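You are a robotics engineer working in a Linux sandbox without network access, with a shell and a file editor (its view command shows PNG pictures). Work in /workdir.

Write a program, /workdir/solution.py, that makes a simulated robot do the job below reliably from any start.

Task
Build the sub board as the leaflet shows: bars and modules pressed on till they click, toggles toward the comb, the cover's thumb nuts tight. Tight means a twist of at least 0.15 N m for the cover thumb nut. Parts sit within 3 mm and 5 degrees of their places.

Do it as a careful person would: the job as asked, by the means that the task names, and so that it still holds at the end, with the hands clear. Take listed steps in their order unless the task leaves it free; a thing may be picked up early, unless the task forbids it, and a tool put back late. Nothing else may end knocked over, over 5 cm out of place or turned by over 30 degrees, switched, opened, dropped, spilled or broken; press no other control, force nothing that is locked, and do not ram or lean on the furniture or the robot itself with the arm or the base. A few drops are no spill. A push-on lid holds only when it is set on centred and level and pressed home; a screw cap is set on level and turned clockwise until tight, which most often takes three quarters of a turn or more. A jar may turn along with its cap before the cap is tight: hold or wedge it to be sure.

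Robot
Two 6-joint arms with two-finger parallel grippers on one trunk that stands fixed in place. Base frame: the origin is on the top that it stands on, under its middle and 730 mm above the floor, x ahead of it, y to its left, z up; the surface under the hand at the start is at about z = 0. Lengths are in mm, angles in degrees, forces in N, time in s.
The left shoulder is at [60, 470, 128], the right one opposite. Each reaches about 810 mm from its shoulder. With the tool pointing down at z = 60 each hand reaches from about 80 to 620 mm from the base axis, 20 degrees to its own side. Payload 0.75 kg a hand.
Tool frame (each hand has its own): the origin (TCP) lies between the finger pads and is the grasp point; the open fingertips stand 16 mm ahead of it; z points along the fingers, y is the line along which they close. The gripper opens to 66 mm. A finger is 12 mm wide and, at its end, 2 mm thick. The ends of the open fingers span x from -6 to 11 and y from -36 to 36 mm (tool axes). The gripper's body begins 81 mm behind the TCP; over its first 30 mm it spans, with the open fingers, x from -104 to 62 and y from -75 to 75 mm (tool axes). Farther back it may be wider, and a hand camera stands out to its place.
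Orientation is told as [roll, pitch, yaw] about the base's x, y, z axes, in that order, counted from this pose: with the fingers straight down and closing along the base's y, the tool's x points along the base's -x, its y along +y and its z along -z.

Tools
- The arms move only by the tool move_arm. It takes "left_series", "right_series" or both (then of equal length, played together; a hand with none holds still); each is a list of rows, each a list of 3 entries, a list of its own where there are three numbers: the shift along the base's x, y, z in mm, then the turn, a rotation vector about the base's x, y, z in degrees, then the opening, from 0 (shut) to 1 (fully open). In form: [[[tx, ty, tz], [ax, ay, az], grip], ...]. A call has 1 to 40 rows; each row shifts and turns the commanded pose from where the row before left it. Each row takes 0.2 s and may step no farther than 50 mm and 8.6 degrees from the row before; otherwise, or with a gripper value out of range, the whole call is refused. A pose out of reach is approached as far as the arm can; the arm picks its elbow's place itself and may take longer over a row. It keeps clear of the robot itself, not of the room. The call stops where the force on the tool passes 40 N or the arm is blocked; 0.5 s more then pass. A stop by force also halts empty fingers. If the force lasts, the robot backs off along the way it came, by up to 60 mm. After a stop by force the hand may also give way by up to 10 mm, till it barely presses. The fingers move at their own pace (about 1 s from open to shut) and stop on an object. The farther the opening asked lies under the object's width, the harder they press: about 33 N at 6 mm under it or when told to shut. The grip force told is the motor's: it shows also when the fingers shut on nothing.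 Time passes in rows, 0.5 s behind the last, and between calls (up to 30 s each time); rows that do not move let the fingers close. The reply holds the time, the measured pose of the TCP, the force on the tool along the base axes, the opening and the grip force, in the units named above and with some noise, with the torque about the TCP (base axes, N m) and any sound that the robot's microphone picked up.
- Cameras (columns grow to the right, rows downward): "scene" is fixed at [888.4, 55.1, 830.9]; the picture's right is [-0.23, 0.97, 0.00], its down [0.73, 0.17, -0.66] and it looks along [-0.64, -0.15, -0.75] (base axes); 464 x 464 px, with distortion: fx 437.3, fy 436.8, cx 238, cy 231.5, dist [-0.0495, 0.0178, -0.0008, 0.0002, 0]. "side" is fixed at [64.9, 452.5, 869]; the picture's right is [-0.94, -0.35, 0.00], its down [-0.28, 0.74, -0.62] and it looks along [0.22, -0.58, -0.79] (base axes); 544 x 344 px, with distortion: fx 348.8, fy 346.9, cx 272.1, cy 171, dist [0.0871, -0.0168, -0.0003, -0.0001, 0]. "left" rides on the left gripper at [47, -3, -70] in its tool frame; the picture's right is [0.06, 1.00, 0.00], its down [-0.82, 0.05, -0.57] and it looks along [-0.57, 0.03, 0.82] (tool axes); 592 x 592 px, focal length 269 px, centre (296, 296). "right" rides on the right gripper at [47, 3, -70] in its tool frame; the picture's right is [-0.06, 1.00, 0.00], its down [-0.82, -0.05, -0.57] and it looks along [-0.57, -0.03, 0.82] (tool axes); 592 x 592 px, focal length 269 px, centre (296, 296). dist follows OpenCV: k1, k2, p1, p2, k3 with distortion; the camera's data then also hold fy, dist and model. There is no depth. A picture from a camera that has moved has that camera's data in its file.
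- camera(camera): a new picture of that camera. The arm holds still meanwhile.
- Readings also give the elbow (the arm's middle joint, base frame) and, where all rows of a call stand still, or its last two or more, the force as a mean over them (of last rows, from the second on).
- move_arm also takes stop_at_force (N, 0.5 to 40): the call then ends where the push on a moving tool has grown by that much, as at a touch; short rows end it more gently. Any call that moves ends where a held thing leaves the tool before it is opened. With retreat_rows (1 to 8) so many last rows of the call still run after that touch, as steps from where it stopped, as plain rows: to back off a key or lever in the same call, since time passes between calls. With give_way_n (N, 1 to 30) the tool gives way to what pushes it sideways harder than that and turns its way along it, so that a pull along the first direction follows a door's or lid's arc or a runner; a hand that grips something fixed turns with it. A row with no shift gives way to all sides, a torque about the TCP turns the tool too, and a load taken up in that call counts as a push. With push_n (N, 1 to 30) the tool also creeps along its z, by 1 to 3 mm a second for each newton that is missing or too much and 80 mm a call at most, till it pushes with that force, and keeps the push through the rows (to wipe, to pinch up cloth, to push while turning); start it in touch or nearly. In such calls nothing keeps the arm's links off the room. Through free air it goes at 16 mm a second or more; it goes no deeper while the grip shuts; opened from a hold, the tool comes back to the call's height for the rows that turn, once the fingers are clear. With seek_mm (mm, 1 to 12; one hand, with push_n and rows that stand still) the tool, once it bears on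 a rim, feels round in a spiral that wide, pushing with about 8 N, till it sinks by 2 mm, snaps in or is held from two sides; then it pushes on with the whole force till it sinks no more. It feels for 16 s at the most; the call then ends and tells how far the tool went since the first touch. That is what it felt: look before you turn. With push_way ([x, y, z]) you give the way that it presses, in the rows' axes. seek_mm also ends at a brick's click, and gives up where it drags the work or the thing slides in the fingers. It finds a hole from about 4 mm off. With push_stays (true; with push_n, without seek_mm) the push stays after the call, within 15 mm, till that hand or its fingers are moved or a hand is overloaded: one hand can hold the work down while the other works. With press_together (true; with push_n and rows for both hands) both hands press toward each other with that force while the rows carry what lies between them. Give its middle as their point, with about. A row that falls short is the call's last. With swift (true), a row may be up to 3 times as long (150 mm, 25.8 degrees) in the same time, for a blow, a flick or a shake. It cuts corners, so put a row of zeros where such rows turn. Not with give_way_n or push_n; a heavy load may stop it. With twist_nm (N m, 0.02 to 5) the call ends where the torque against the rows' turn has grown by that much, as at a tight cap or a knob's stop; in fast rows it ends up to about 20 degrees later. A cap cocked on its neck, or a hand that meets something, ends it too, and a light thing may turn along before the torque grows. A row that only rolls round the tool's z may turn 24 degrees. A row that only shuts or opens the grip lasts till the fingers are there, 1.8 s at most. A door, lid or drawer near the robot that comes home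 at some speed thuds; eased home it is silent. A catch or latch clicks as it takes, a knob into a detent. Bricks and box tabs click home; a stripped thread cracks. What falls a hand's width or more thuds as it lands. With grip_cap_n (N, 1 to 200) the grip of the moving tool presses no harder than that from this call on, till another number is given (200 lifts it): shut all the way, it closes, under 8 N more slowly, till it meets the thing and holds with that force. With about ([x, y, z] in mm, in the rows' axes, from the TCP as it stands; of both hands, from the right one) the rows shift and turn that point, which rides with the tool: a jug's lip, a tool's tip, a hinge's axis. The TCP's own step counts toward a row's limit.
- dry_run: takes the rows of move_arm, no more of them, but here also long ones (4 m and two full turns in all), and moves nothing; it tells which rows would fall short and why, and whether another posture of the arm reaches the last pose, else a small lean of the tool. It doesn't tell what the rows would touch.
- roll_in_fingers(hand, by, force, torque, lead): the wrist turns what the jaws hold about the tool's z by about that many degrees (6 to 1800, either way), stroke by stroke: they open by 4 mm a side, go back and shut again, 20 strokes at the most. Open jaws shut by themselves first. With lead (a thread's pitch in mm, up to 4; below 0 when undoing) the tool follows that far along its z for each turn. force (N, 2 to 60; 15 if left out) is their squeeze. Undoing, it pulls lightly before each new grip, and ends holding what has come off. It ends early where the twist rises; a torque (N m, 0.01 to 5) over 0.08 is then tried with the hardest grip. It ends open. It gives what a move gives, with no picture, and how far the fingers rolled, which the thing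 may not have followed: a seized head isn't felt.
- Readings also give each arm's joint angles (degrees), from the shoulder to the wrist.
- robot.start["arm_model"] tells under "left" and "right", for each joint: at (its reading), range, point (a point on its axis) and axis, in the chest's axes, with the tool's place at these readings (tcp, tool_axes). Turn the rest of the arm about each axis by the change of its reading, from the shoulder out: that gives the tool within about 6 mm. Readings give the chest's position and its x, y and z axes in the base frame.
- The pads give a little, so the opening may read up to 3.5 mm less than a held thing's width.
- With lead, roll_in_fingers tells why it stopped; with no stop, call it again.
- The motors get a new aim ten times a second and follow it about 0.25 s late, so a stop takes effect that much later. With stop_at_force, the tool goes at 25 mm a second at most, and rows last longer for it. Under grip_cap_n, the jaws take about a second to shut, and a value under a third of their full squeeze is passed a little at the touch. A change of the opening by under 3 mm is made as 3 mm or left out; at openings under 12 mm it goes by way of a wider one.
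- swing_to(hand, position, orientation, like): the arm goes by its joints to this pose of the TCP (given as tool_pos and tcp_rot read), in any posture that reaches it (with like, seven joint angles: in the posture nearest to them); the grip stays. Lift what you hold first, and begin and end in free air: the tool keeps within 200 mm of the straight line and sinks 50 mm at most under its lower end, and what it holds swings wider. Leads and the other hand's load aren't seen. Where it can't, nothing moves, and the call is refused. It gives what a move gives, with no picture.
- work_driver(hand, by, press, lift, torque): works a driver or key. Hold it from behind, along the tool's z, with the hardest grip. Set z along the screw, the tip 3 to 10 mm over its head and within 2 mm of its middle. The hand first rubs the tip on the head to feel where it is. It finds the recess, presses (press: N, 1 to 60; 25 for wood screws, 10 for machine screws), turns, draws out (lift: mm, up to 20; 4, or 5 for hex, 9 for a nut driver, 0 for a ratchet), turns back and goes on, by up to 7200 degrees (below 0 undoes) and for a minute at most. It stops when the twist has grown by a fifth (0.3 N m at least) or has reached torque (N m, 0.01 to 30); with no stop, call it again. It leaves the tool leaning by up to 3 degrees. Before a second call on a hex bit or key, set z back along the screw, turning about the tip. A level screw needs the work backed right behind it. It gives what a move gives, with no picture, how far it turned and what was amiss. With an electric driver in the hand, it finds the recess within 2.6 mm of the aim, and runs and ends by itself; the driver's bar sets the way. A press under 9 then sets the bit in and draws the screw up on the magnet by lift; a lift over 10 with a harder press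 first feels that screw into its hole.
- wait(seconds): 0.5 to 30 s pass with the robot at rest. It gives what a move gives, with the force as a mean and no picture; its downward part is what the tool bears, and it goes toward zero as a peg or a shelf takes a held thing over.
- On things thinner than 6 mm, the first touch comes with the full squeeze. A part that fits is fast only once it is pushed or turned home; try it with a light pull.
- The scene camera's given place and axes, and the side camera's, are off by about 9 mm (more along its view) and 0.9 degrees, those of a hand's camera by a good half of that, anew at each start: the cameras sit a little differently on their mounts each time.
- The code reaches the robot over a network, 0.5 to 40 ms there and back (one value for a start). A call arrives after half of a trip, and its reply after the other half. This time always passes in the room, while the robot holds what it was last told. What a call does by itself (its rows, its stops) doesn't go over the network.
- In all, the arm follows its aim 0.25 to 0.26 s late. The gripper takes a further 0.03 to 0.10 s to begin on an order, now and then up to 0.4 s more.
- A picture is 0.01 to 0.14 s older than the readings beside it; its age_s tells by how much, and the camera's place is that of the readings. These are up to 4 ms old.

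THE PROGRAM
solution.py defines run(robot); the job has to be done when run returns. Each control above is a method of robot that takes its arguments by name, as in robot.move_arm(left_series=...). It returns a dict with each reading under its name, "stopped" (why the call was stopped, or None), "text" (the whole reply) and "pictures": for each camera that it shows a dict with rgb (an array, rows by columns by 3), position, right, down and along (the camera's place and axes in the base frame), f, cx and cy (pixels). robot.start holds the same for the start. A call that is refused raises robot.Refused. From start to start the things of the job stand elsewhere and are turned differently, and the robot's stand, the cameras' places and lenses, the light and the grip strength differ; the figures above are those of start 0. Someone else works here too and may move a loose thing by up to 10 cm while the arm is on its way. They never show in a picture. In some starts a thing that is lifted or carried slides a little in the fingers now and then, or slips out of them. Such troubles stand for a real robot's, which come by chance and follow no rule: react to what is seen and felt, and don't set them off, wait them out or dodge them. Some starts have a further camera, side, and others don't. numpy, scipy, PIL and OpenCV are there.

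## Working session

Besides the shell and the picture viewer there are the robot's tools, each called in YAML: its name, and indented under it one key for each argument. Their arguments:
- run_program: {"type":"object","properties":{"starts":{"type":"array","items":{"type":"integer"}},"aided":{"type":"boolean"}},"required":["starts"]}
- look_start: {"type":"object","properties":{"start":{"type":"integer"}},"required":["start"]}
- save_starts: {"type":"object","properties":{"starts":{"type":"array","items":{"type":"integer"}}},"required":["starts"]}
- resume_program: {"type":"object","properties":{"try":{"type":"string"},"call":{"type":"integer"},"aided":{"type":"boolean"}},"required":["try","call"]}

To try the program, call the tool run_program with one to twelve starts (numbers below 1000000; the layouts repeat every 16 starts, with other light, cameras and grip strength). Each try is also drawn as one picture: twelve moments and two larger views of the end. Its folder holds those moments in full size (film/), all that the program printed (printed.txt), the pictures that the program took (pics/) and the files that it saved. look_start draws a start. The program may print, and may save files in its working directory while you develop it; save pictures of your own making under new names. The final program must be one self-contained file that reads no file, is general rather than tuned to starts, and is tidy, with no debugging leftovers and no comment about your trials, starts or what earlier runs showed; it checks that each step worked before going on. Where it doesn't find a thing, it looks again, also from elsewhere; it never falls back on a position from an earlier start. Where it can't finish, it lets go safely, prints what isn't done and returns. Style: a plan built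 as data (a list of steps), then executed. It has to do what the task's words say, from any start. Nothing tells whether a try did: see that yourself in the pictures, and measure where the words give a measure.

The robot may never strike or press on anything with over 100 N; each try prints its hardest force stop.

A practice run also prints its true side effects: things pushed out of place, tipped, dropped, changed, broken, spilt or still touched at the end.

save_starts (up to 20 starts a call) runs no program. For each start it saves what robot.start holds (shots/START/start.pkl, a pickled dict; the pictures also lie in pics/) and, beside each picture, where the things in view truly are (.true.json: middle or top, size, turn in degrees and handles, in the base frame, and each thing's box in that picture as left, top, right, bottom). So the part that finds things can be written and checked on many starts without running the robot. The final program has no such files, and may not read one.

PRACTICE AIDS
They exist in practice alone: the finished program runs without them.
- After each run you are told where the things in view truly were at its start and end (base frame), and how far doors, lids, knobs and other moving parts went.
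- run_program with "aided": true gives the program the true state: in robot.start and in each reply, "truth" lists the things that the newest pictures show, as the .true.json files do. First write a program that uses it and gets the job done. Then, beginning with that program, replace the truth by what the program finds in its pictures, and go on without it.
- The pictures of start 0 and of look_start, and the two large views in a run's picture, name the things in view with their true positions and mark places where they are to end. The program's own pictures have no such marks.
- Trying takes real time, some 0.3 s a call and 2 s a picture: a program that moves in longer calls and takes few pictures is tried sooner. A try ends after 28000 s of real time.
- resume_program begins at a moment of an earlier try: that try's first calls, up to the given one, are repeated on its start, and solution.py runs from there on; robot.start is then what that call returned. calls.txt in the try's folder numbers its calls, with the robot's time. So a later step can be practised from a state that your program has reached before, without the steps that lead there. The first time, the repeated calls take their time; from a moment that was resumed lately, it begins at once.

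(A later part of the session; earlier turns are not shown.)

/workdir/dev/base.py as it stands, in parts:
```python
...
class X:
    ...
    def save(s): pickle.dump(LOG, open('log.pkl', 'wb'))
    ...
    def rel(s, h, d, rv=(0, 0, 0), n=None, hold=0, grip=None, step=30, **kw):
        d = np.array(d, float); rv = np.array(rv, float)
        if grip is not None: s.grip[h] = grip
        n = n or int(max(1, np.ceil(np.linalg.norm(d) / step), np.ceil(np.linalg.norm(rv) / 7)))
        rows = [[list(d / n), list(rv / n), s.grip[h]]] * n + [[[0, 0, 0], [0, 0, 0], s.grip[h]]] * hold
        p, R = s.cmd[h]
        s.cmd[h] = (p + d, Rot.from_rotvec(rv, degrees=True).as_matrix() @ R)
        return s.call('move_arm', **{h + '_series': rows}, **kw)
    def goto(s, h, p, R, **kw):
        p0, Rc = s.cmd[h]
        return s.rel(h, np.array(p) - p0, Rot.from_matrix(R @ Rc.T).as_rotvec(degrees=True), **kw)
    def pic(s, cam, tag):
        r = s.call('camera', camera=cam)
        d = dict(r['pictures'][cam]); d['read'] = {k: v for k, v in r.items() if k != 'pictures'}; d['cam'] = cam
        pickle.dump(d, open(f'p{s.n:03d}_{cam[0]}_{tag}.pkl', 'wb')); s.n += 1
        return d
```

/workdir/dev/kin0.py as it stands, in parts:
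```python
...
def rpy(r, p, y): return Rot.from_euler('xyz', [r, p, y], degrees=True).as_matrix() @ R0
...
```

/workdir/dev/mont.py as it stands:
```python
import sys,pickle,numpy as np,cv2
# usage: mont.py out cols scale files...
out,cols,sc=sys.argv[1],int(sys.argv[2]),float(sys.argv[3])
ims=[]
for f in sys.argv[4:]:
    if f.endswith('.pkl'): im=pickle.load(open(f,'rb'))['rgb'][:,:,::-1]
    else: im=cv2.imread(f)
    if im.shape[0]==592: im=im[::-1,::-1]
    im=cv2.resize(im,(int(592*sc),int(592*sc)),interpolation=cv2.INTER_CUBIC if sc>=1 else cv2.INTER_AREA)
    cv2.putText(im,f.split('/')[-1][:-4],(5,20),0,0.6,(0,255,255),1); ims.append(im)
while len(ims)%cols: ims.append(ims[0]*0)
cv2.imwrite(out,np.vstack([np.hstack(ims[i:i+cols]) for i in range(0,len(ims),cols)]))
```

```bash
cd /workdir
cat > dev/e4.py <<'EOF'
def run(robot):
    x = X(robot)
    R='right';L='left'
    def v(h,p,r,tag,cam=None):
        x.goto(h,p,rpy(*r),hold=1); x.pic(cam or h,tag)
    x.rel(L, [0,250,20], hold=1)
    x.goto(L,[200,300,200],rpy(0,35,0))
    x.goto(R,[430,-120,150],rpy(0,-35,0))
    for g in (1,.75,.5,.25,0):
        x.rel(R,[0,0,0],grip=g,hold=5); x.rel(L,[0,0,0],grip=g,hold=5); x.pic(R,f'g{g}'); x.pic(L,f'g{g}')
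    x.rel(R,[0,0,0],grip=1,hold=5); x.rel(L,[0,0,0],grip=1,hold=5)
    x.goto(R,[300,-120,230],rpy(0,0,0))
    x.goto(R,[280,-60,200],rpy(0,0,0))
    x.goto(L,[280,200,250],rpy(0,0,-90))
    v(L,[280,110,250],(-55,0,-90+0),'cross') if False else None
    Rl=Rot.from_euler('x',-55,degrees=True).as_matrix()@rpy(0,0,-90)
    x.goto(L,[280,110,230],Rl,hold=1); x.pic(L,'cross')
    for yaw in (45,90,135,180,90,0,-90):
        v(R,[280,-60,200],(0,0,yaw),f'cross{yaw}',L)
    x.rel(R,[0,0,0],grip=0,hold=5); x.pic(L,'crossshut'); x.rel(R,[0,0,0],grip=1,hold=5)
    x.goto(L,[280,250,230],rpy(0,0,-90))
    x.goto(R,[300,-120,200],rpy(0,0,0))
    v(R,[400,-110,130],(0,0,0),'bar')
    v(R,[450,-130,80],(0,0,0),'bar')
    v(R,[450,-180,100],(0,0,60),'bar')
    v(R,[430,-200,110],(0,0,90),'bar')
    v(R,[440,-110,100],(0,0,135),'comb')
    v(R,[440,-110,100],(0,0,180),'comb')
    x.goto(R,[330,-110,150],rpy(0,0,0))
    v(R,[395,-110,70],(0,-30,0),'comb')
    v(R,[300,-110,70],(0,-30,0),'enc')
    x.goto(R,[300,-300,230],rpy(0,0,0))
    v(L,[340,200,150],(0,0,0),'mod')
    v(L,[390,200,130],(0,0,-45),'mod')
    v(L,[400,250,140],(0,0,-90),'mod')
    v(L,[430,60,140],(0,0,-90),'mod')
    v(L,[300,300,240],(0,0,-90),'mod')
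    v(L,[300,300,240],(0,0,-45),'mod')
    v(L,[250,200,240],(0,0,0),'mod')
    x.save()
EOF
cat dev/base.py dev/e4.py > solution.py
```

```text
(no output)
```

run_program:
  starts: [8]
  aided: true

```text
start 8: the program ran to its end; ended at 105 s after 81 calls; force stops 0; side effects: none; picture: runs/006_start8/film.png
truly, at the start (base frame, mm): comb busbar middle [426.0, -113.0, 30.0], turned -90.0 degrees; cable entry middle [151.0, -260.0, 12.0], turned -13.0 degrees; cable entry middle [199.0, -272.0, 27.0], turned -65.0 degrees; cable entry middle [196.0, -493.0, 27.0], turned 1.0 degrees; sub board cover middle [394.0, -363.0, 43.0], turned 89.0 degrees; main switch middle [408.0, 197.0, 55.0], turned -90.0 degrees; earth leakage breaker middle [408.0, 112.0, 55.0], turned -90.0 degrees; twenty five amp breaker middle [263.0, 152.0, 55.0], turned -90.0 degrees; twenty amp breaker middle [263.0, 277.0, 55.0], turned -90.0 degrees; twenty amp breaker middle [263.0, 87.0, 55.0], turned -90.0 degrees; ten amp breaker middle [408.0, 272.0, 55.0], turned -90.0 degrees; six amp breaker middle [263.0, 215.0, 55.0], turned -90.0 degrees; blank module middle [448.0, 37.0, 51.0], turned -90.0 degrees; earth bar middle [483.0, -156.0, 28.0], turned -90.0 degrees; neutral bar middle [483.0, -70.0, 28.0], turned -90.0 degrees; cover thumb nut middle [155.0, -150.0, 9.0], turned -148.0 degrees
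truly, at the end (base frame, mm): comb busbar middle [427.0, -122.0, 30.0], turned -126.0 degrees; cable entry middle [151.0, -260.0, 12.0], turned -13.0 degrees; cable entry middle [190.0, -276.0, 27.0], turned -65.0 degrees; cable entry middle [186.0, -496.0, 27.0], turned 0.0 degrees; sub board cover middle [384.0, -369.0, 43.0], turned 89.0 degrees; main switch middle [404.0, 191.0, 55.0], turned -91.0 degrees; earth leakage breaker middle [403.0, 106.0, 55.0], turned -91.0 degrees; twenty five amp breaker middle [258.0, 147.0, 55.0], turned -91.0 degrees; twenty amp breaker middle [260.0, 272.0, 55.0], turned -91.0 degrees; twenty amp breaker middle [258.0, 82.0, 55.0], turned -91.0 degrees; ten amp breaker middle [404.0, 266.0, 55.0], turned -91.0 degrees; six amp breaker middle [259.0, 210.0, 55.0], turned -91.0 degrees; blank module middle [442.0, 30.0, 51.0], turned -91.0 degrees; earth bar middle [494.0, -163.0, 22.0], turned -91.0 degrees; neutral bar middle [479.0, -77.0, 28.0], turned -88.0 degrees; cover thumb nut middle [155.0, -150.0, 9.0], turned -148.0 degrees
```

```bash
cd /workdir; python3 - <<'EOF'
import sys; sys.path.insert(0,'dev')
from kin0 import *
np.set_printoptions(precision=0,suppress=True,linewidth=200)
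L=pickle.load(open('runs/006_start8/log.pkl','rb'))
for i,(name,kw,r,cmd) in enumerate(L):
    if name!='move_arm' or i<47 or i>68: continue
    h='left' if 'left_series' in kw else 'right'
    print(i,h,r['time'],cmd[h][0],np.array(r[h+'_tool_pos']),np.array(r[h+'_tcp_rot']),np.array(r[h+'_ft_force']),r['stopped'],[l for l in r['text'].split('\n') if not l.startswith(('left_', 'right_', 'chest', 'time')) and 'joints allow' not in l])
EOF
R=runs/006_start8; ls $R | tr '\n' ' '; python3 dev/mont.py v/a.png 4 0.75 $R/p00[0489]*.pkl $R/p01[0-7]*.pkl
```

```text
47 left 65.7 [280. 250. 230.] [278. 254. 235.] [ -2.  -0. -90.] [-3.  5. -5.] None []
48 right 68.8 [ 300. -120.  200.] [ 299. -119.  193.] [-1.  0.  0.] [6. 8. 3.] None []
49 right 70.5 [ 400. -110.  130.] [ 395. -112.  127.] [-1.  0.  0.] [-6. -7. -1.] None []
51 right 71.9 [ 450. -130.   80.] [ 445. -133.   77.] [-0.  0.  0.] [-8. -8.  0.] None []
53 right 74.4 [ 450. -180.  100.] [ 448. -181.   88.] [ 1.  1. 60.] [10.  7. -0.] None []
55 right 76.2 [ 430. -200.  110.] [ 428. -201.  100.] [ 2.  1. 90.] [9. 6. 0.] None []
57 right 78.3 [ 440. -110.  100.] [ 436. -112.   98.] [  2.  -1. 135.] [-8. -9. -2.] None []
59 right 80.5 [ 440. -110.  100.] [ 437. -113.   97.] [  1.  -1. 180.] [-9. -9. -2.] None []
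61 right 82.5 [ 330. -110.  150.] [ 412. -110.   99.] [   1.   -3. -139.] [10. 11.  0.] None ['right hand out of reach, approached as far as the arm can: row 7 (row 7: joint 6 at its end (1 is at the shoulder); short by 4.0 mm and 7.0 degrees)']
62 right 84.3 [ 395. -110.   70.] [ 476. -103.   45.] [  22.   22. -133.] [ 6. 10. 19.] None []
64 right 85.8 [ 300. -110.   70.] [ 413. -118.   46.] [  20.   25. -142.] [25. 15.  6.] None []
66 right 87.6 [ 300. -300.  230.] [ 378. -226.  120.] [   9.    6. -139.] [ 0. -0. -6.] None ['right hand out of reach, approached as far as the arm can: row 6 (row 6: joint 6 at its end (1 is at the shoulder); short by 15.0 mm and 2.0 degrees)']
67 left 90.9 [340. 200. 150.] [336. 207. 153.] [0. 0. 0.] [-6.  6. -1.] None []
calls.txt film film.png log.pkl p000_r_g1.pkl p001_l_g1.pkl p002_r_g0.75.pkl p003_l_g0.75.pkl p004_r_g0.5.pkl p005_l_g0.5.pkl p006_r_g0.25.pkl p007_l_g0.25.pkl p008_r_g0.pkl p009_l_g0.pkl p010_l_cross.pkl p011_l_cross45.pkl p012_l_cross90.pkl p013_l_cross135.pkl p014_l_cross180.pkl p015_l_cross90.pkl p016_l_cross0.pkl p017_l_cross-90.pkl p018_l_crossshut.pkl p019_r_bar.pkl p020_r_bar.pkl p021_r_bar.pkl p022_r_bar.pkl p023_r_comb.pkl p024_r_comb.pkl p025_r_comb.pkl p026_r_enc.pkl p027_l_mod.pkl p028_l_mod.pkl p029_l_mod.pkl p030_l_mod.pkl p031_l_mod.pkl p032_l_mod.pkl p033_l_mod.pkl pics printed.txt solution.py 
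```

View /workdir/v/a.png

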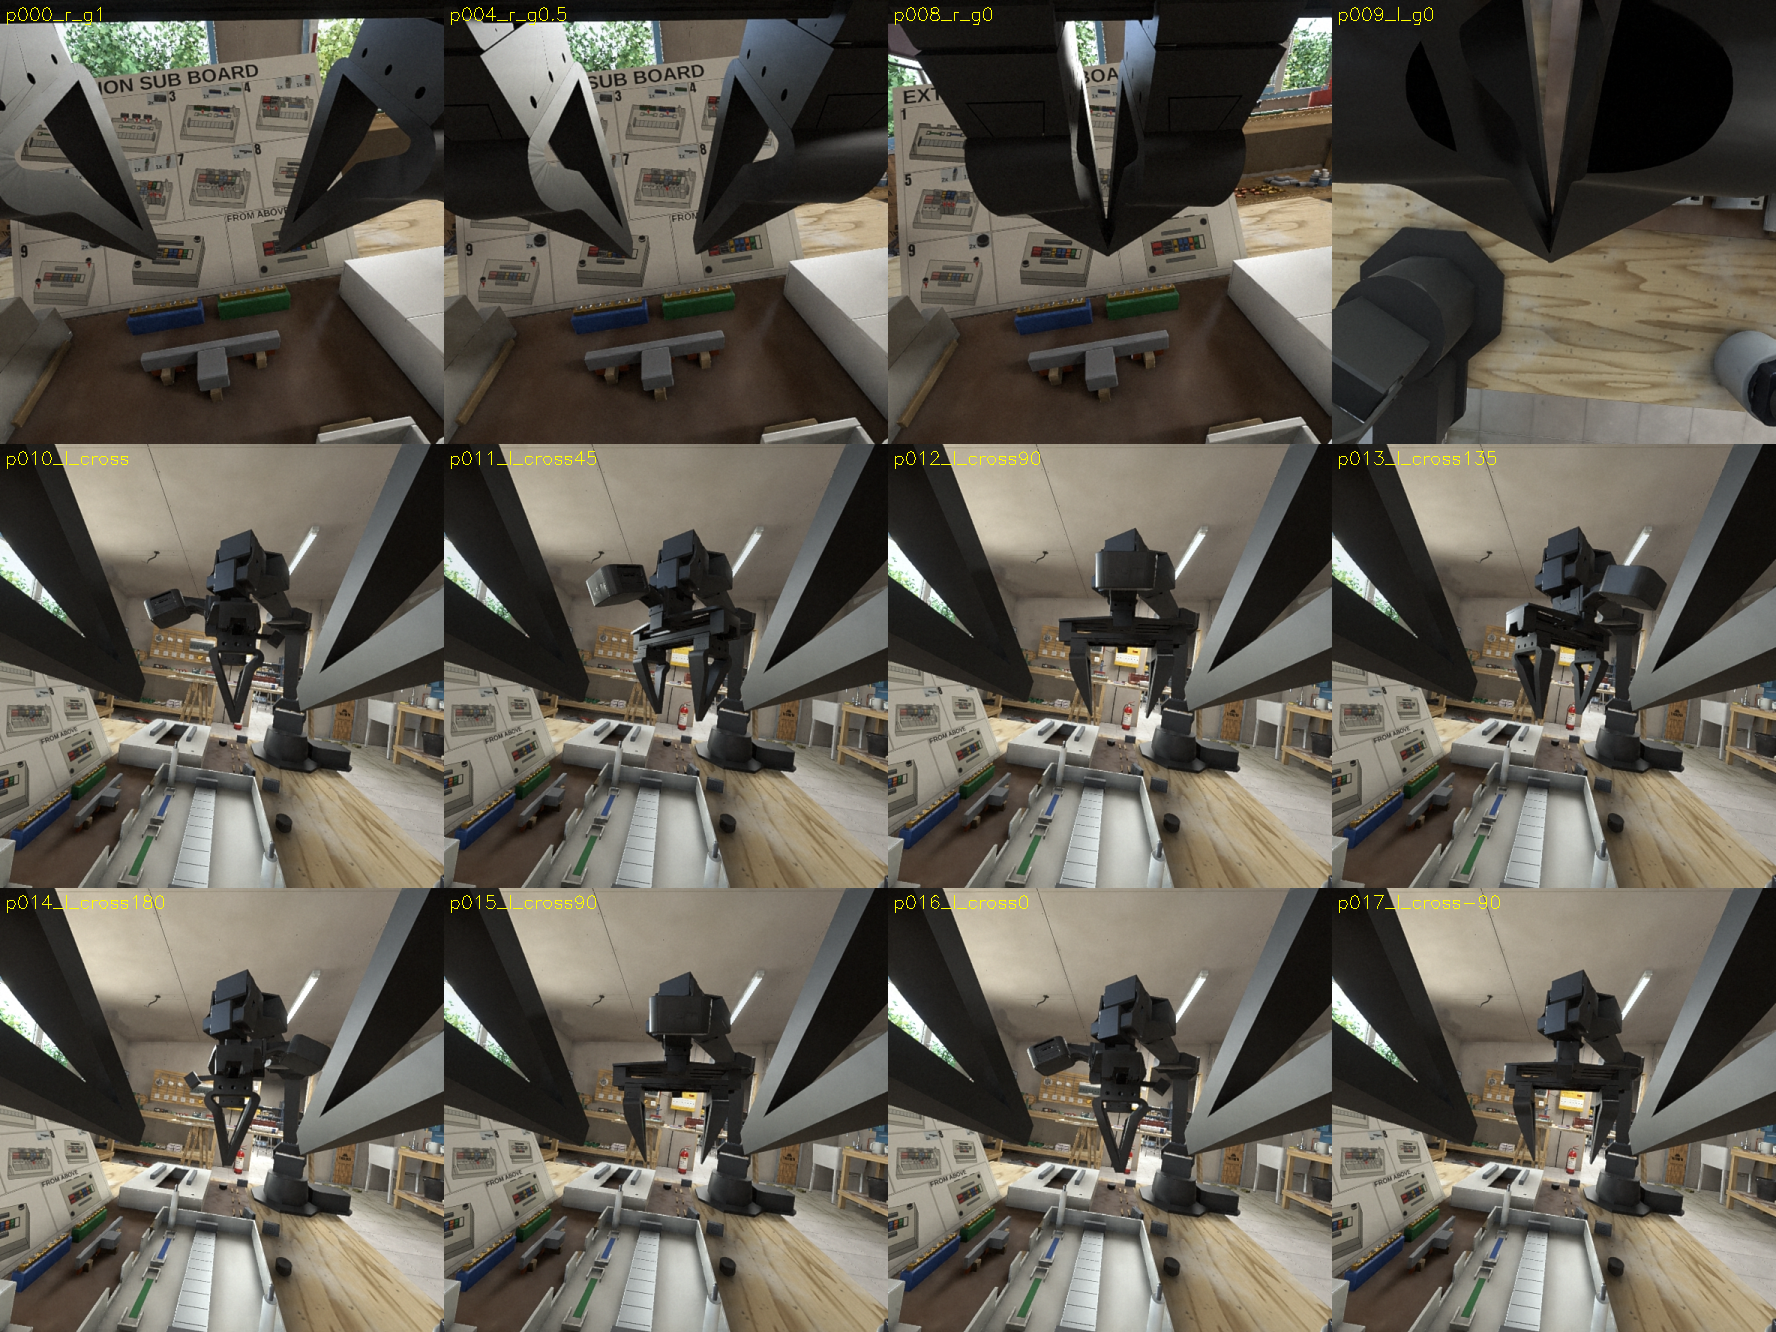

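```bash
cd /workdir; python3 - <<'EOF'
import sys; sys.path.insert(0,'dev')
from kin0 import *
import cv2
np.set_printoptions(precision=2,suppress=True,linewidth=200)
for s in range(16):
    d=pickle.load(open(f'shots/{s}/start.pkl','rb'))
    o=[]
    for h in ('left','right'):
        R=rpy(*d[h+'_tcp_rot']); p=d['pictures'][h]
        o+= [R.T@(p['position']-d[h+'_tool_pos']),R.T@p['along'],R.T@p['right']]
    print(s,*o)
ims=[]
for f in ['p010_l_cross','p012_l_cross90','p017_l_cross-90','p014_l_cross180']:
    im=pickle.load(open(f'runs/006_start8/{f}.pkl','rb'))['rgb'][::-1,::-1,::-1][90:400,180:440]
    ims.append(cv2.resize((255*(im/255.)**.55).astype(np.uint8),None,fx=2.3,fy=2.3,interpolation=cv2.INTER_CUBIC))
cv2.imwrite('v/a.png',np.hstack(ims[:3]))
EOF
```

```text
0 [ 47.3   -2.53 -70.84] [-0.57  0.03  0.82] [0.06 1.   0.  ] [ 48.37   3.32 -69.95] [-0.57 -0.03  0.82] [-0.06  1.    0.  ]
1 [ 47.78  -2.56 -70.81] [-0.57  0.03  0.82] [0.06 1.   0.  ] [ 47.83   1.63 -69.82] [-0.57 -0.03  0.82] [-0.06  1.    0.  ]
2 [ 47.1   -2.36 -70.73] [-0.57  0.03  0.82] [ 0.06  1.   -0.  ] [ 48.33   3.93 -69.82] [-0.57 -0.03  0.82] [-0.06  1.    0.  ]
3 [ 47.    -2.83 -70.65] [-0.57  0.04  0.82] [ 0.06  1.   -0.  ] [ 46.97   4.36 -69.96] [-0.57 -0.03  0.82] [-0.06  1.    0.  ]
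4 [ 47.58  -2.75 -70.92] [-0.57  0.04  0.82] [ 0.06  1.   -0.  ] [ 47.95   2.   -69.74] [-0.57 -0.03  0.82] [-0.06  1.   -0.  ]
5 [ 47.23  -2.75 -70.85] [-0.57  0.03  0.82] [ 0.06  1.   -0.  ] [ 48.9    2.85 -69.71] [-0.57 -0.03  0.82] [-0.06  1.   -0.  ]
6 [ 47.1   -2.46 -70.73] [-0.58  0.04  0.82] [0.06 1.   0.  ] [ 48.79   4.24 -69.93] [-0.57 -0.03  0.82] [-0.06  1.    0.  ]
7 [ 47.01  -3.22 -70.57] [-0.57  0.04  0.82] [ 0.06  1.   -0.  ] [ 45.88   2.55 -69.71] [-0.57 -0.03  0.82] [-0.06  1.    0.  ]
8 [ 46.92  -2.84 -70.66] [-0.57  0.03  0.82] [0.06 1.   0.  ] [ 45.     2.67 -68.35] [-0.57 -0.04  0.82] [-0.06  1.    0.  ]
9 [ 47.7   -2.74 -70.34] [-0.57  0.03  0.82] [ 0.06  1.   -0.  ] [ 47.77   2.   -69.66] [-0.57 -0.03  0.82] [-0.06  1.   -0.  ]
10 [ 47.52  -3.46 -70.46] [-0.57  0.03  0.82] [0.06 1.   0.  ] [ 45.69   2.31 -69.73] [-0.57 -0.04  0.82] [-0.06  1.    0.  ]
11 [ 47.    -2.44 -70.73] [-0.57  0.04  0.82] [ 0.06  1.   -0.  ] [ 47.48   3.9  -69.54] [-0.57 -0.03  0.82] [-0.06  1.   -0.  ]
12 [ 47.2   -2.55 -70.93] [-0.57  0.04  0.82] [ 0.06  1.   -0.  ] [ 48.95   3.68 -69.64] [-0.57 -0.03  0.82] [-0.06  1.   -0.  ]
13 [ 46.82  -2.46 -70.65] [-0.57  0.04  0.82] [ 0.06  1.   -0.  ] [ 47.98   4.32 -69.53] [-0.57 -0.03  0.82] [-0.06  1.   -0.  ]
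14 [ 47.5   -2.92 -70.57] [-0.57  0.04  0.82] [ 0.06  1.   -0.  ] [ 46.58   1.74 -69.57] [-0.57 -0.03  0.82] [-0.06  1.   -0.  ]
15 [ 47.68  -2.86 -70.62] [-0.57  0.03  0.82] [ 0.06  1.   -0.  ] [ 47.62   1.84 -69.43] [-0.58 -0.03  0.82] [-0.06  1.   -0.  ]
```

View /workdir/v/a.png

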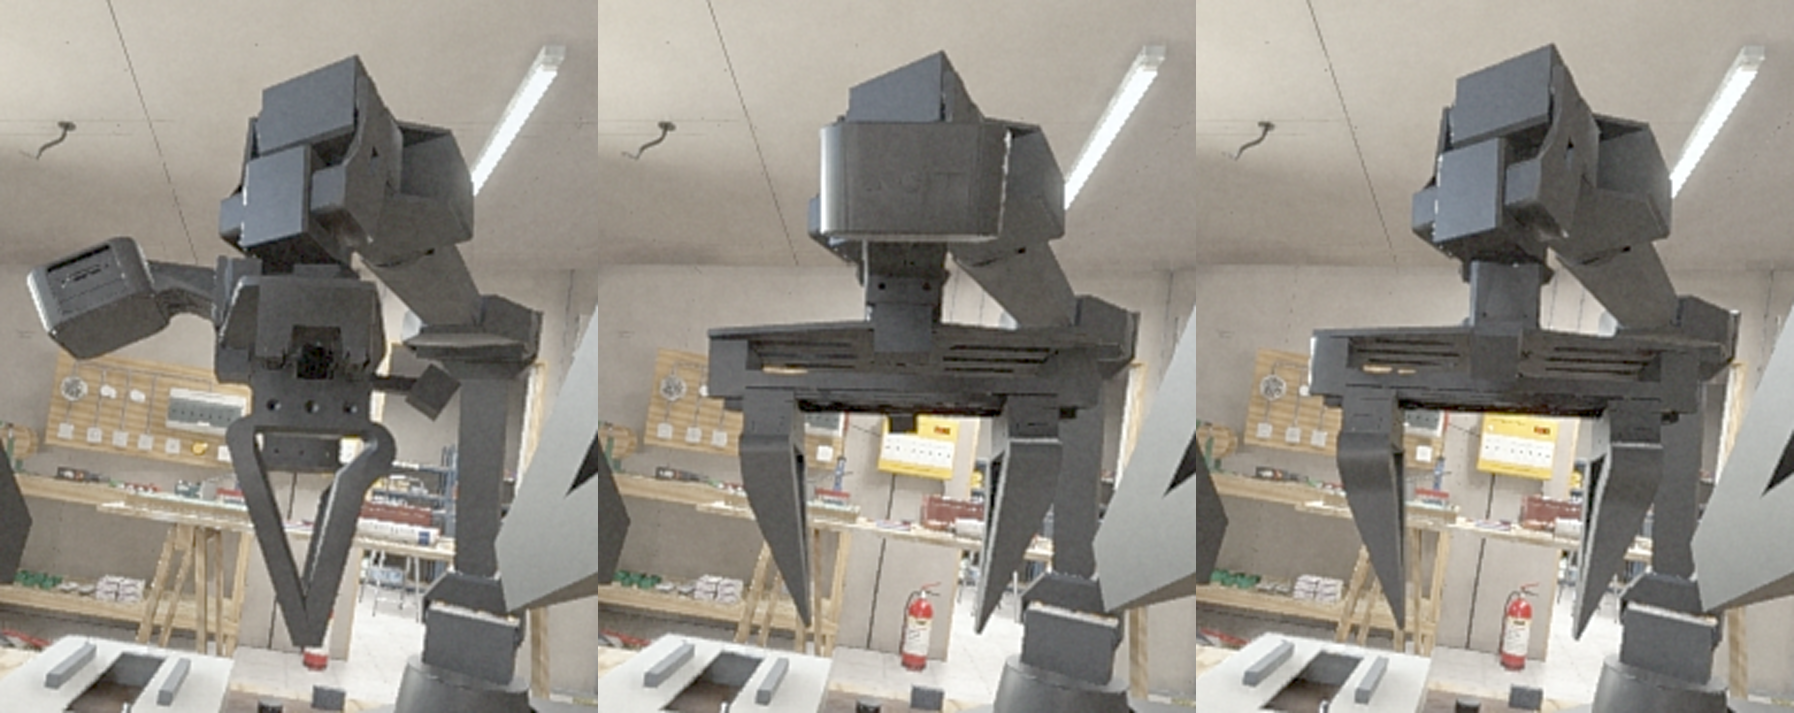

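```bash
cd /workdir
cat > dev/zoom.py <<'EOF'
import sys,pickle,numpy as np,cv2
def load(f):
    if ':' in f:
        s,h=f.split(':'); return pickle.load(open(f'/workdir/shots/{s}/start.pkl','rb'))['pictures'][h]
    return pickle.load(open(f,'rb'))
def zoom(rgb,x0,y0,x1,y1,sc,gamma=.6,grid=20):
    # upright (flipped) coordinates
    im=rgb[::-1,::-1,::-1][y0:y1,x0:x1]
    im=cv2.resize((255*(im/255.)**gamma).astype(np.uint8),None,fx=sc,fy=sc,interpolation=cv2.INTER_CUBIC)
    for x in range((x0//grid+1)*grid,x1,grid):
        X=int((x-x0+.5)*sc); cv2.line(im,(X,0),(X,8),(0,255,255),1); cv2.putText(im,str(x),(X-12,20),0,0.38,(0,255,255),1)
    for y in range((y0//grid+1)*grid,y1,grid):
        Y=int((y-y0+.5)*sc); cv2.line(im,(0,Y),(8,Y),(0,255,255),1); cv2.putText(im,str(y),(10,Y+4),0,0.38,(0,255,255),1)
        for x in range((x0//grid+1)*grid,x1,grid): cv2.circle(im,(int((x-x0+.5)*sc),Y),1,(0,255,255),-1)
    return im
EOF
python3 - <<'EOF'
import sys; sys.path.insert(0,'dev')
from zoom import *
from kin0 import *
import glob
np.set_printoptions(precision=2,suppress=True,linewidth=200)
for f in sorted(glob.glob('runs/006_start8/p0[02]*.pkl'))[:14]:
    p=load(f); d=p['read']; h=p['cam']; R=rpy(*d[h+'_tcp_rot']); print(f[-14:],R.T@(p['position']-d[h+'_tool_pos']),R.T@p['along'],d[h+'_opening'])
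a=zoom(load('runs/006_start8/p000_r_g1.pkl')['rgb'],0,0,592,370,1.55,grid=40)
b=zoom(load('runs/006_start8/p004_r_g0.5.pkl')['rgb'],0,0,592,370,1.55,grid=40)
c=zoom(load('runs/006_start8/p001_l_g1.pkl')['rgb'],0,0,592,370,1.55,grid=40)
d=zoom(load('runs/006_start8/p005_l_g0.5.pkl')['rgb'],0,0,592,370,1.55,grid=40)
cv2.imwrite('v/a.png',np.vstack([np.hstack([a,b]),np.hstack([c,d])]))
EOF
```

```text
Traceback (most recent call last):
  File "<stdin>", line 7, in <module>
KeyError: 'right_tcp_rot'
```

View /workdir/v/a.png

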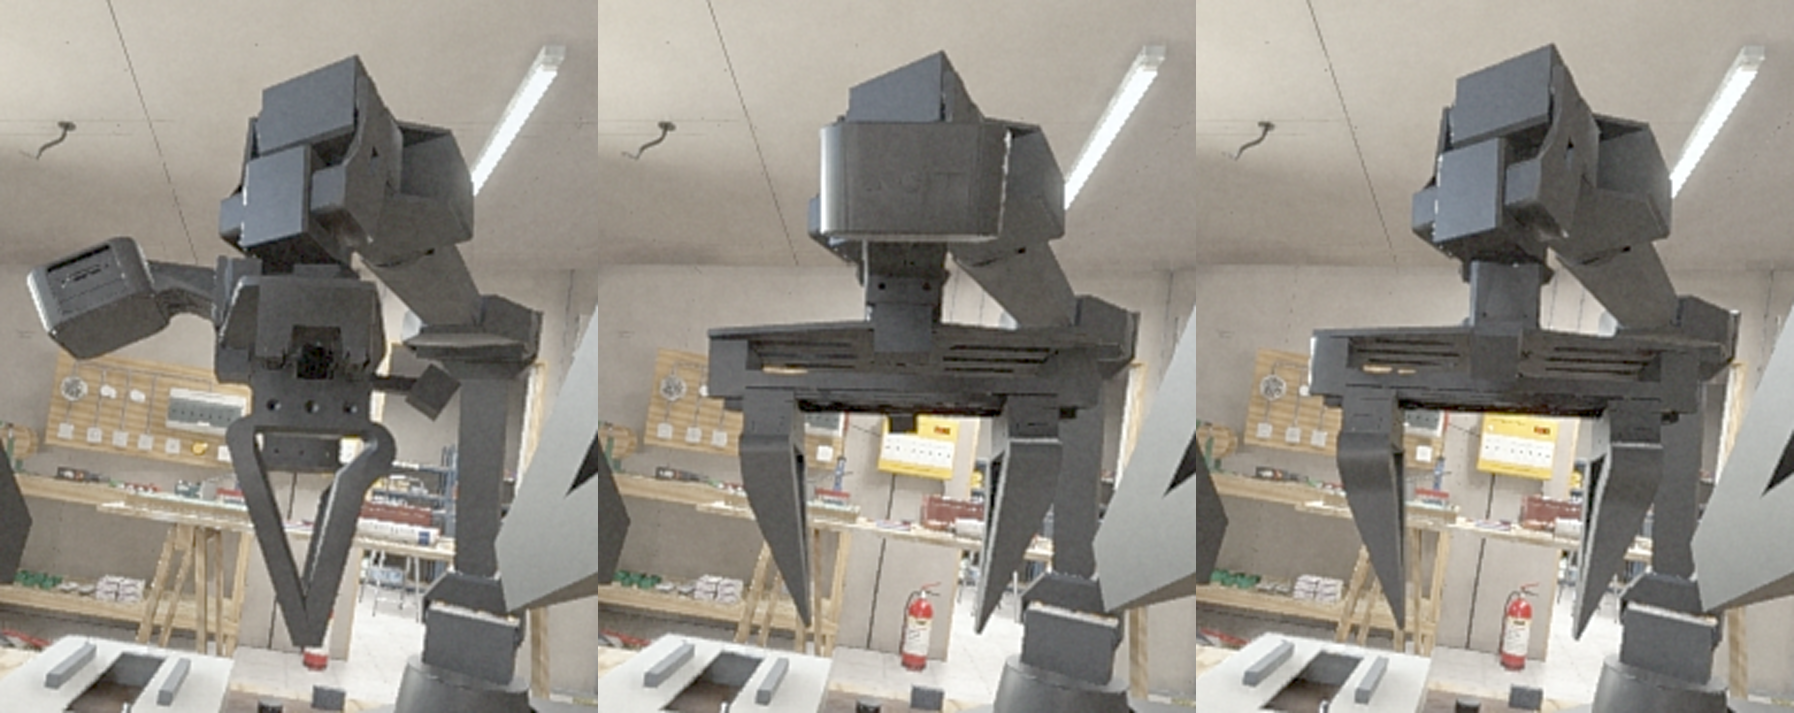

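```bash
cd /workdir; python3 - <<'EOF'
import sys; sys.path.insert(0,'dev')
from zoom import *
from kin0 import *
import glob
np.set_printoptions(precision=2,suppress=True,linewidth=200)
for run in ('runs/006_start8','runs/004_start0'):
    L=pickle.load(open(run+'/log.pkl','rb')); fs=sorted(glob.glob(run+'/p0*.pkl')); k=0
    for name,kw,r,cmd in L:
        if name=='camera':
            p=load(fs[k]); p['read']=last; pickle.dump(p,open(fs[k],'wb')); h=p['cam']; d=last
            R=rpy(*d[h+'_tcp_rot'])
            if k%4==0 and k<26: print(fs[k][-14:],R.T@(p['position']-d[h+'_tool_pos']),R.T@p['along'],d[h+'_opening'], r if k==0 else '')
            k+=1
        else: last=r
a=zoom(load('runs/006_start8/p000_r_g1.pkl')['rgb'],0,0,592,370,1.55,grid=40)
b=zoom(load('runs/006_start8/p004_r_g0.5.pkl')['rgb'],0,0,592,370,1.55,grid=40)
c=zoom(load('runs/006_start8/p001_l_g1.pkl')['rgb'],0,0,592,370,1.55,grid=40)
d=zoom(load('runs/006_start8/p005_l_g0.5.pkl')['rgb'],0,0,592,370,1.55,grid=40)
cv2.imwrite('v/a.png',np.vstack([np.hstack([a,b]),np.hstack([c,d])]))
EOF
sed -i "s/d\['read'\] = {k: v for k, v in r.items()/d['read'] = {k: v for k, v in s.last.items()/" dev/base.py
```

```text
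/p000_r_g1.pkl [ 45.58   2.83 -67.64] [-0.57 -0.04  0.82] 65.9 {'stopped': None, 'text': 'taken', 'taken': '', 'truth': [{'name': 'comb busbar', 'centre': [426.0, -113.0, 30.0], 'size': [104.0, 25.0, 23.0], 'yaw': -90.0, 'tilt': 0, 'foot_top_z': [18.0, 41.0]}, {'name': 'cable entry', 'centre': [151.0, -260.0, 12.0], 'size': [36.0, 11.0, 23.0], 'yaw': -13.0, 'tilt': 0, 'foot_top_z': [0.0, 23.0]}, {'name': 'cable entry', 'centre': [199.0, -272.0, 27.0], 'size': [36.0, 11.0, 23.0], 'yaw': -65.0, 'tilt': 0, 'foot_top_z': [15.0, 38.0]}, {'name': 'cable entry', 'centre': [196.0, -493.0, 27.0], 'size': [36.0, 11.0, 23.0], 'yaw': 1.0, 'tilt': 0, 'foot_top_z': [15.0, 38.0]}, {'name': 'sub board cover', 'centre': [394.0, -363.0, 43.0], 'size': [235.0, 180.0, 55.0], 'yaw': 89.0, 'tilt': 0, 'foot_top_z': [15.0, 70.0]}, {'name': 'main switch', 'centre': [408.0, 197.0, 55.0], 'size': [35.0, 82.0, 80.0], 'yaw': -90.0, 'tilt': 0, 'foot_top_z': [15.0, 95.0]}, {'name': 'earth leakage breaker', 'centre': [408.0, 112.0, 55.0], 'size': [35.0, 82.0, 80.0], 'yaw': -90.0, 'tilt': 0, 'foot_top_z': [15.0, 95.0]}, {'name': 'twenty five amp breaker', 'centre': [263.0, 152.0, 55.0], 'size': [17.0, 82.0, 80.0], 'yaw': -90.0, 'tilt': 0, 'foot_top_z': [15.0, 95.0]}, {'name': 'twenty amp breaker', 'centre': [263.0, 277.0, 55.0], 'size': [17.0, 82.0, 80.0], 'yaw': -90.0, 'tilt': 0, 'foot_top_z': [15.0, 95.0]}, {'name': 'twenty amp breaker', 'centre': [263.0, 87.0, 55.0], 'size': [17.0, 82.0, 80.0], 'yaw': -90.0, 'tilt': 0, 'foot_top_z': [15.0, 95.0]}, {'name': 'ten amp breaker', 'centre': [408.0, 272.0, 55.0], 'size': [17.0, 82.0, 80.0], 'yaw': -90.0, 'tilt': 0, 'foot_top_z': [15.0, 95.0]}, {'name': 'six amp breaker', 'centre': [263.0, 215.0, 55.0], 'size': [17.0, 82.0, 80.0], 'yaw': -90.0, 'tilt': 0, 'foot_top_z':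 [15.0, 95.0]}, {'name': 'blank module', 'centre': [448.0, 37.0, 51.0], 'size': [17.0, 82.0, 72.0], 'yaw': -90.0, 'tilt': 0, 'foot_top_z': [15.0, 87.0]}, {'name': 'earth bar', 'centre': [483.0, -156.0, 28.0], 'size': [70.0, 14.0, 26.0], 'yaw': -90.0, 'tilt': 0, 'foot_top_z': [15.0, 41.0]}, {'name': 'neutral bar', 'centre': [483.0, -70.0, 28.0], 'size': [70.0, 14.0, 26.0], 'yaw': -90.0, 'tilt': 0, 'foot_top_z': [15.0, 41.0]}, {'name': 'cover thumb nut', 'centre': [155.0, -150.0, 9.0], 'size': [25.0, 25.0, 17.0], 'yaw': -148.0, 'tilt': 0, 'foot_top_z': [0.0, 17.0]}]}
004_r_g0.5.pkl [ 45.24   2.92 -67.74] [-0.57 -0.04  0.82] 33.0 
/p008_r_g0.pkl [ 45.55   2.95 -67.67] [-0.57 -0.04  0.82] 0.0 
_l_cross90.pkl [ 46.6   -2.7  -70.25] [-0.57  0.03  0.82] 65.6 
6_l_cross0.pkl [ 46.65  -2.53 -70.34] [-0.57  0.03  0.82] 65.6 
p020_r_bar.pkl [ 44.88   2.8  -68.22] [-0.58 -0.04  0.82] 65.9 
024_r_comb.pkl [ 47.15   2.38 -68.13] [-0.57 -0.03  0.82] 65.9 
p000_r_enc.pkl [ 48.86   2.78 -69.8 ] [-0.57 -0.03  0.82] 66.0 {'stopped': None, 'text': 'taken', 'taken': '', 'truth': [{'name': 'comb busbar', 'centre': [426.0, -113.0, 30.0], 'size': [104.0, 25.0, 23.0], 'yaw': -90.0, 'tilt': 0, 'foot_top_z': [18.0, 41.0]}, {'name': 'cable entry', 'centre': [149.0, -305.0, 12.0], 'size': [36.0, 11.0, 23.0], 'yaw': -32.0, 'tilt': 0, 'foot_top_z': [0.0, 23.0]}, {'name': 'cable entry', 'centre': [243.0, -320.0, 27.0], 'size': [36.0, 11.0, 23.0], 'yaw': 101.0, 'tilt': 0, 'foot_top_z': [15.0, 38.0]}, {'name': 'cable entry', 'centre': [226.0, -472.0, 27.0], 'size': [36.0, 11.0, 23.0], 'yaw': -3.0, 'tilt': 0, 'foot_top_z': [15.0, 38.0]}, {'name': 'sub board cover', 'centre': [408.0, -373.0, 43.0], 'size': [235.0, 180.0, 55.0], 'yaw': -90.0, 'tilt': 0, 'foot_top_z': [15.0, 70.0]}, {'name': 'main switch', 'centre':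 [484.0, 183.0, 33.0], 'size': [35.0, 82.0, 80.0], 'yaw': -83.0, 'tilt': 90, 'foot_top_z': [15.0, 50.0]}, {'name': 'earth leakage breaker', 'centre': [408.0, 112.0, 55.0], 'size': [35.0, 82.0, 80.0], 'yaw': -90.0, 'tilt': 0, 'foot_top_z': [15.0, 95.0]}, {'name': 'twenty five amp breaker', 'centre': [263.0, 152.0, 55.0], 'size': [17.0, 82.0, 80.0], 'yaw': -90.0, 'tilt': 0, 'foot_top_z': [15.0, 95.0]}, {'name': 'twenty amp breaker', 'centre': [263.0, 277.0, 55.0], 'size': [17.0, 82.0, 80.0], 'yaw': -90.0, 'tilt': 0, 'foot_top_z': [15.0, 95.0]}, {'name': 'twenty amp breaker', 'centre': [263.0, 87.0, 55.0], 'size': [17.0, 82.0, 80.0], 'yaw': -90.0, 'tilt': 0, 'foot_top_z': [15.0, 95.0]}, {'name': 'ten amp breaker', 'centre': [408.0, 272.0, 55.0], 'size': [17.0, 82.0, 80.0], 'yaw': -90.0, 'tilt': 0, 'foot_top_z': [15.0, 95.0]}, {'name': 'six amp breaker', 'centre': [263.0, 215.0, 55.0], 'size': [17.0, 82.0, 80.0], 'yaw': -90.0, 'tilt': 0, 'foot_top_z': [15.0, 95.0]}, {'name': 'blank module', 'centre': [448.0, 37.0, 51.0], 'size': [17.0, 82.0, 72.0], 'yaw': -90.0, 'tilt': 0, 'foot_top_z': [15.0, 87.0]}, {'name': 'earth bar', 'centre': [479.0, -207.0, 22.0], 'size': [70.0, 14.0, 26.0], 'yaw': 37.0, 'tilt': 90, 'foot_top_z': [15.0, 29.0]}, {'name': 'neutral bar', 'centre': [474.0, -29.0, 22.0], 'size': [70.0, 14.0, 26.0], 'yaw': -9.0, 'tilt': 90, 'foot_top_z': [15.0, 29.0]}, {'name': 'cover thumb nut', 'centre': [226.0, -560.0, 9.0], 'size': [25.0, 25.0, 17.0], 'yaw': 144.0, 'tilt': 180, 'foot_top_z': [0.0, 17.0]}]}
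p004_r_enc.pkl [ 48.74   3.58 -69.56] [-0.57 -0.03  0.82] 66.0 
p008_r_enc.pkl [ 46.72   4.3  -69.76] [-0.57 -0.03  0.82] 66.0 
p012_r_enc.pkl [ 45.95   2.36 -69.86] [-0.58 -0.03  0.82] 66.0 
p016_r_bar.pkl [ 48.54   3.34 -69.62] [-0.57 -0.03  0.82] 66.0 
20_r_cover.pkl [ 48.31   3.35 -69.66] [-0.57 -0.03  0.82] 66.0 
24_r_entry.pkl [ 47.56   4.42 -69.83] [-0.57 -0.03  0.82] 66.0 Traceback (most recent call last):
  File "<stdin>", line 11, in <module>
KeyError: 'scene_tcp_rot'
```

View /workdir/v/a.png

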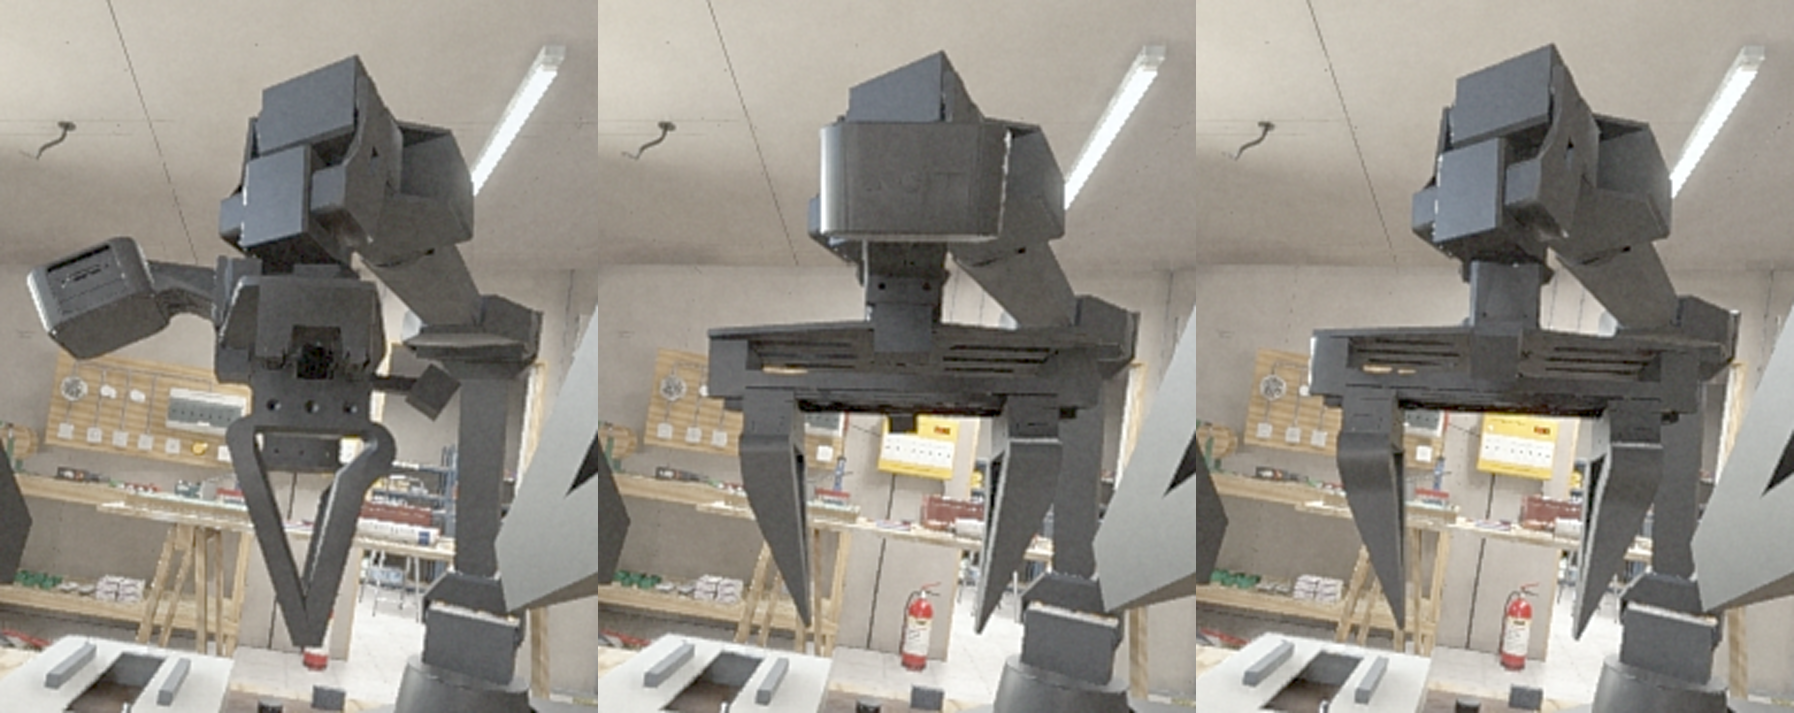

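```bash
cd /workdir; python3 - <<'EOF'
import sys; sys.path.insert(0,'dev')
from zoom import *
a=zoom(load('runs/006_start8/p000_r_g1.pkl')['rgb'],0,0,592,370,1.55,grid=40)
b=zoom(load('runs/006_start8/p004_r_g0.5.pkl')['rgb'],0,0,592,370,1.55,grid=40)
c=zoom(load('runs/006_start8/p001_l_g1.pkl')['rgb'],0,0,592,370,1.55,grid=40)
d=zoom(load('runs/006_start8/p005_l_g0.5.pkl')['rgb'],0,0,592,370,1.55,grid=40)
cv2.imwrite('v/c.png',np.vstack([np.hstack([a,b]),np.hstack([c,d])]))
EOF
```

```text
(no output)
```

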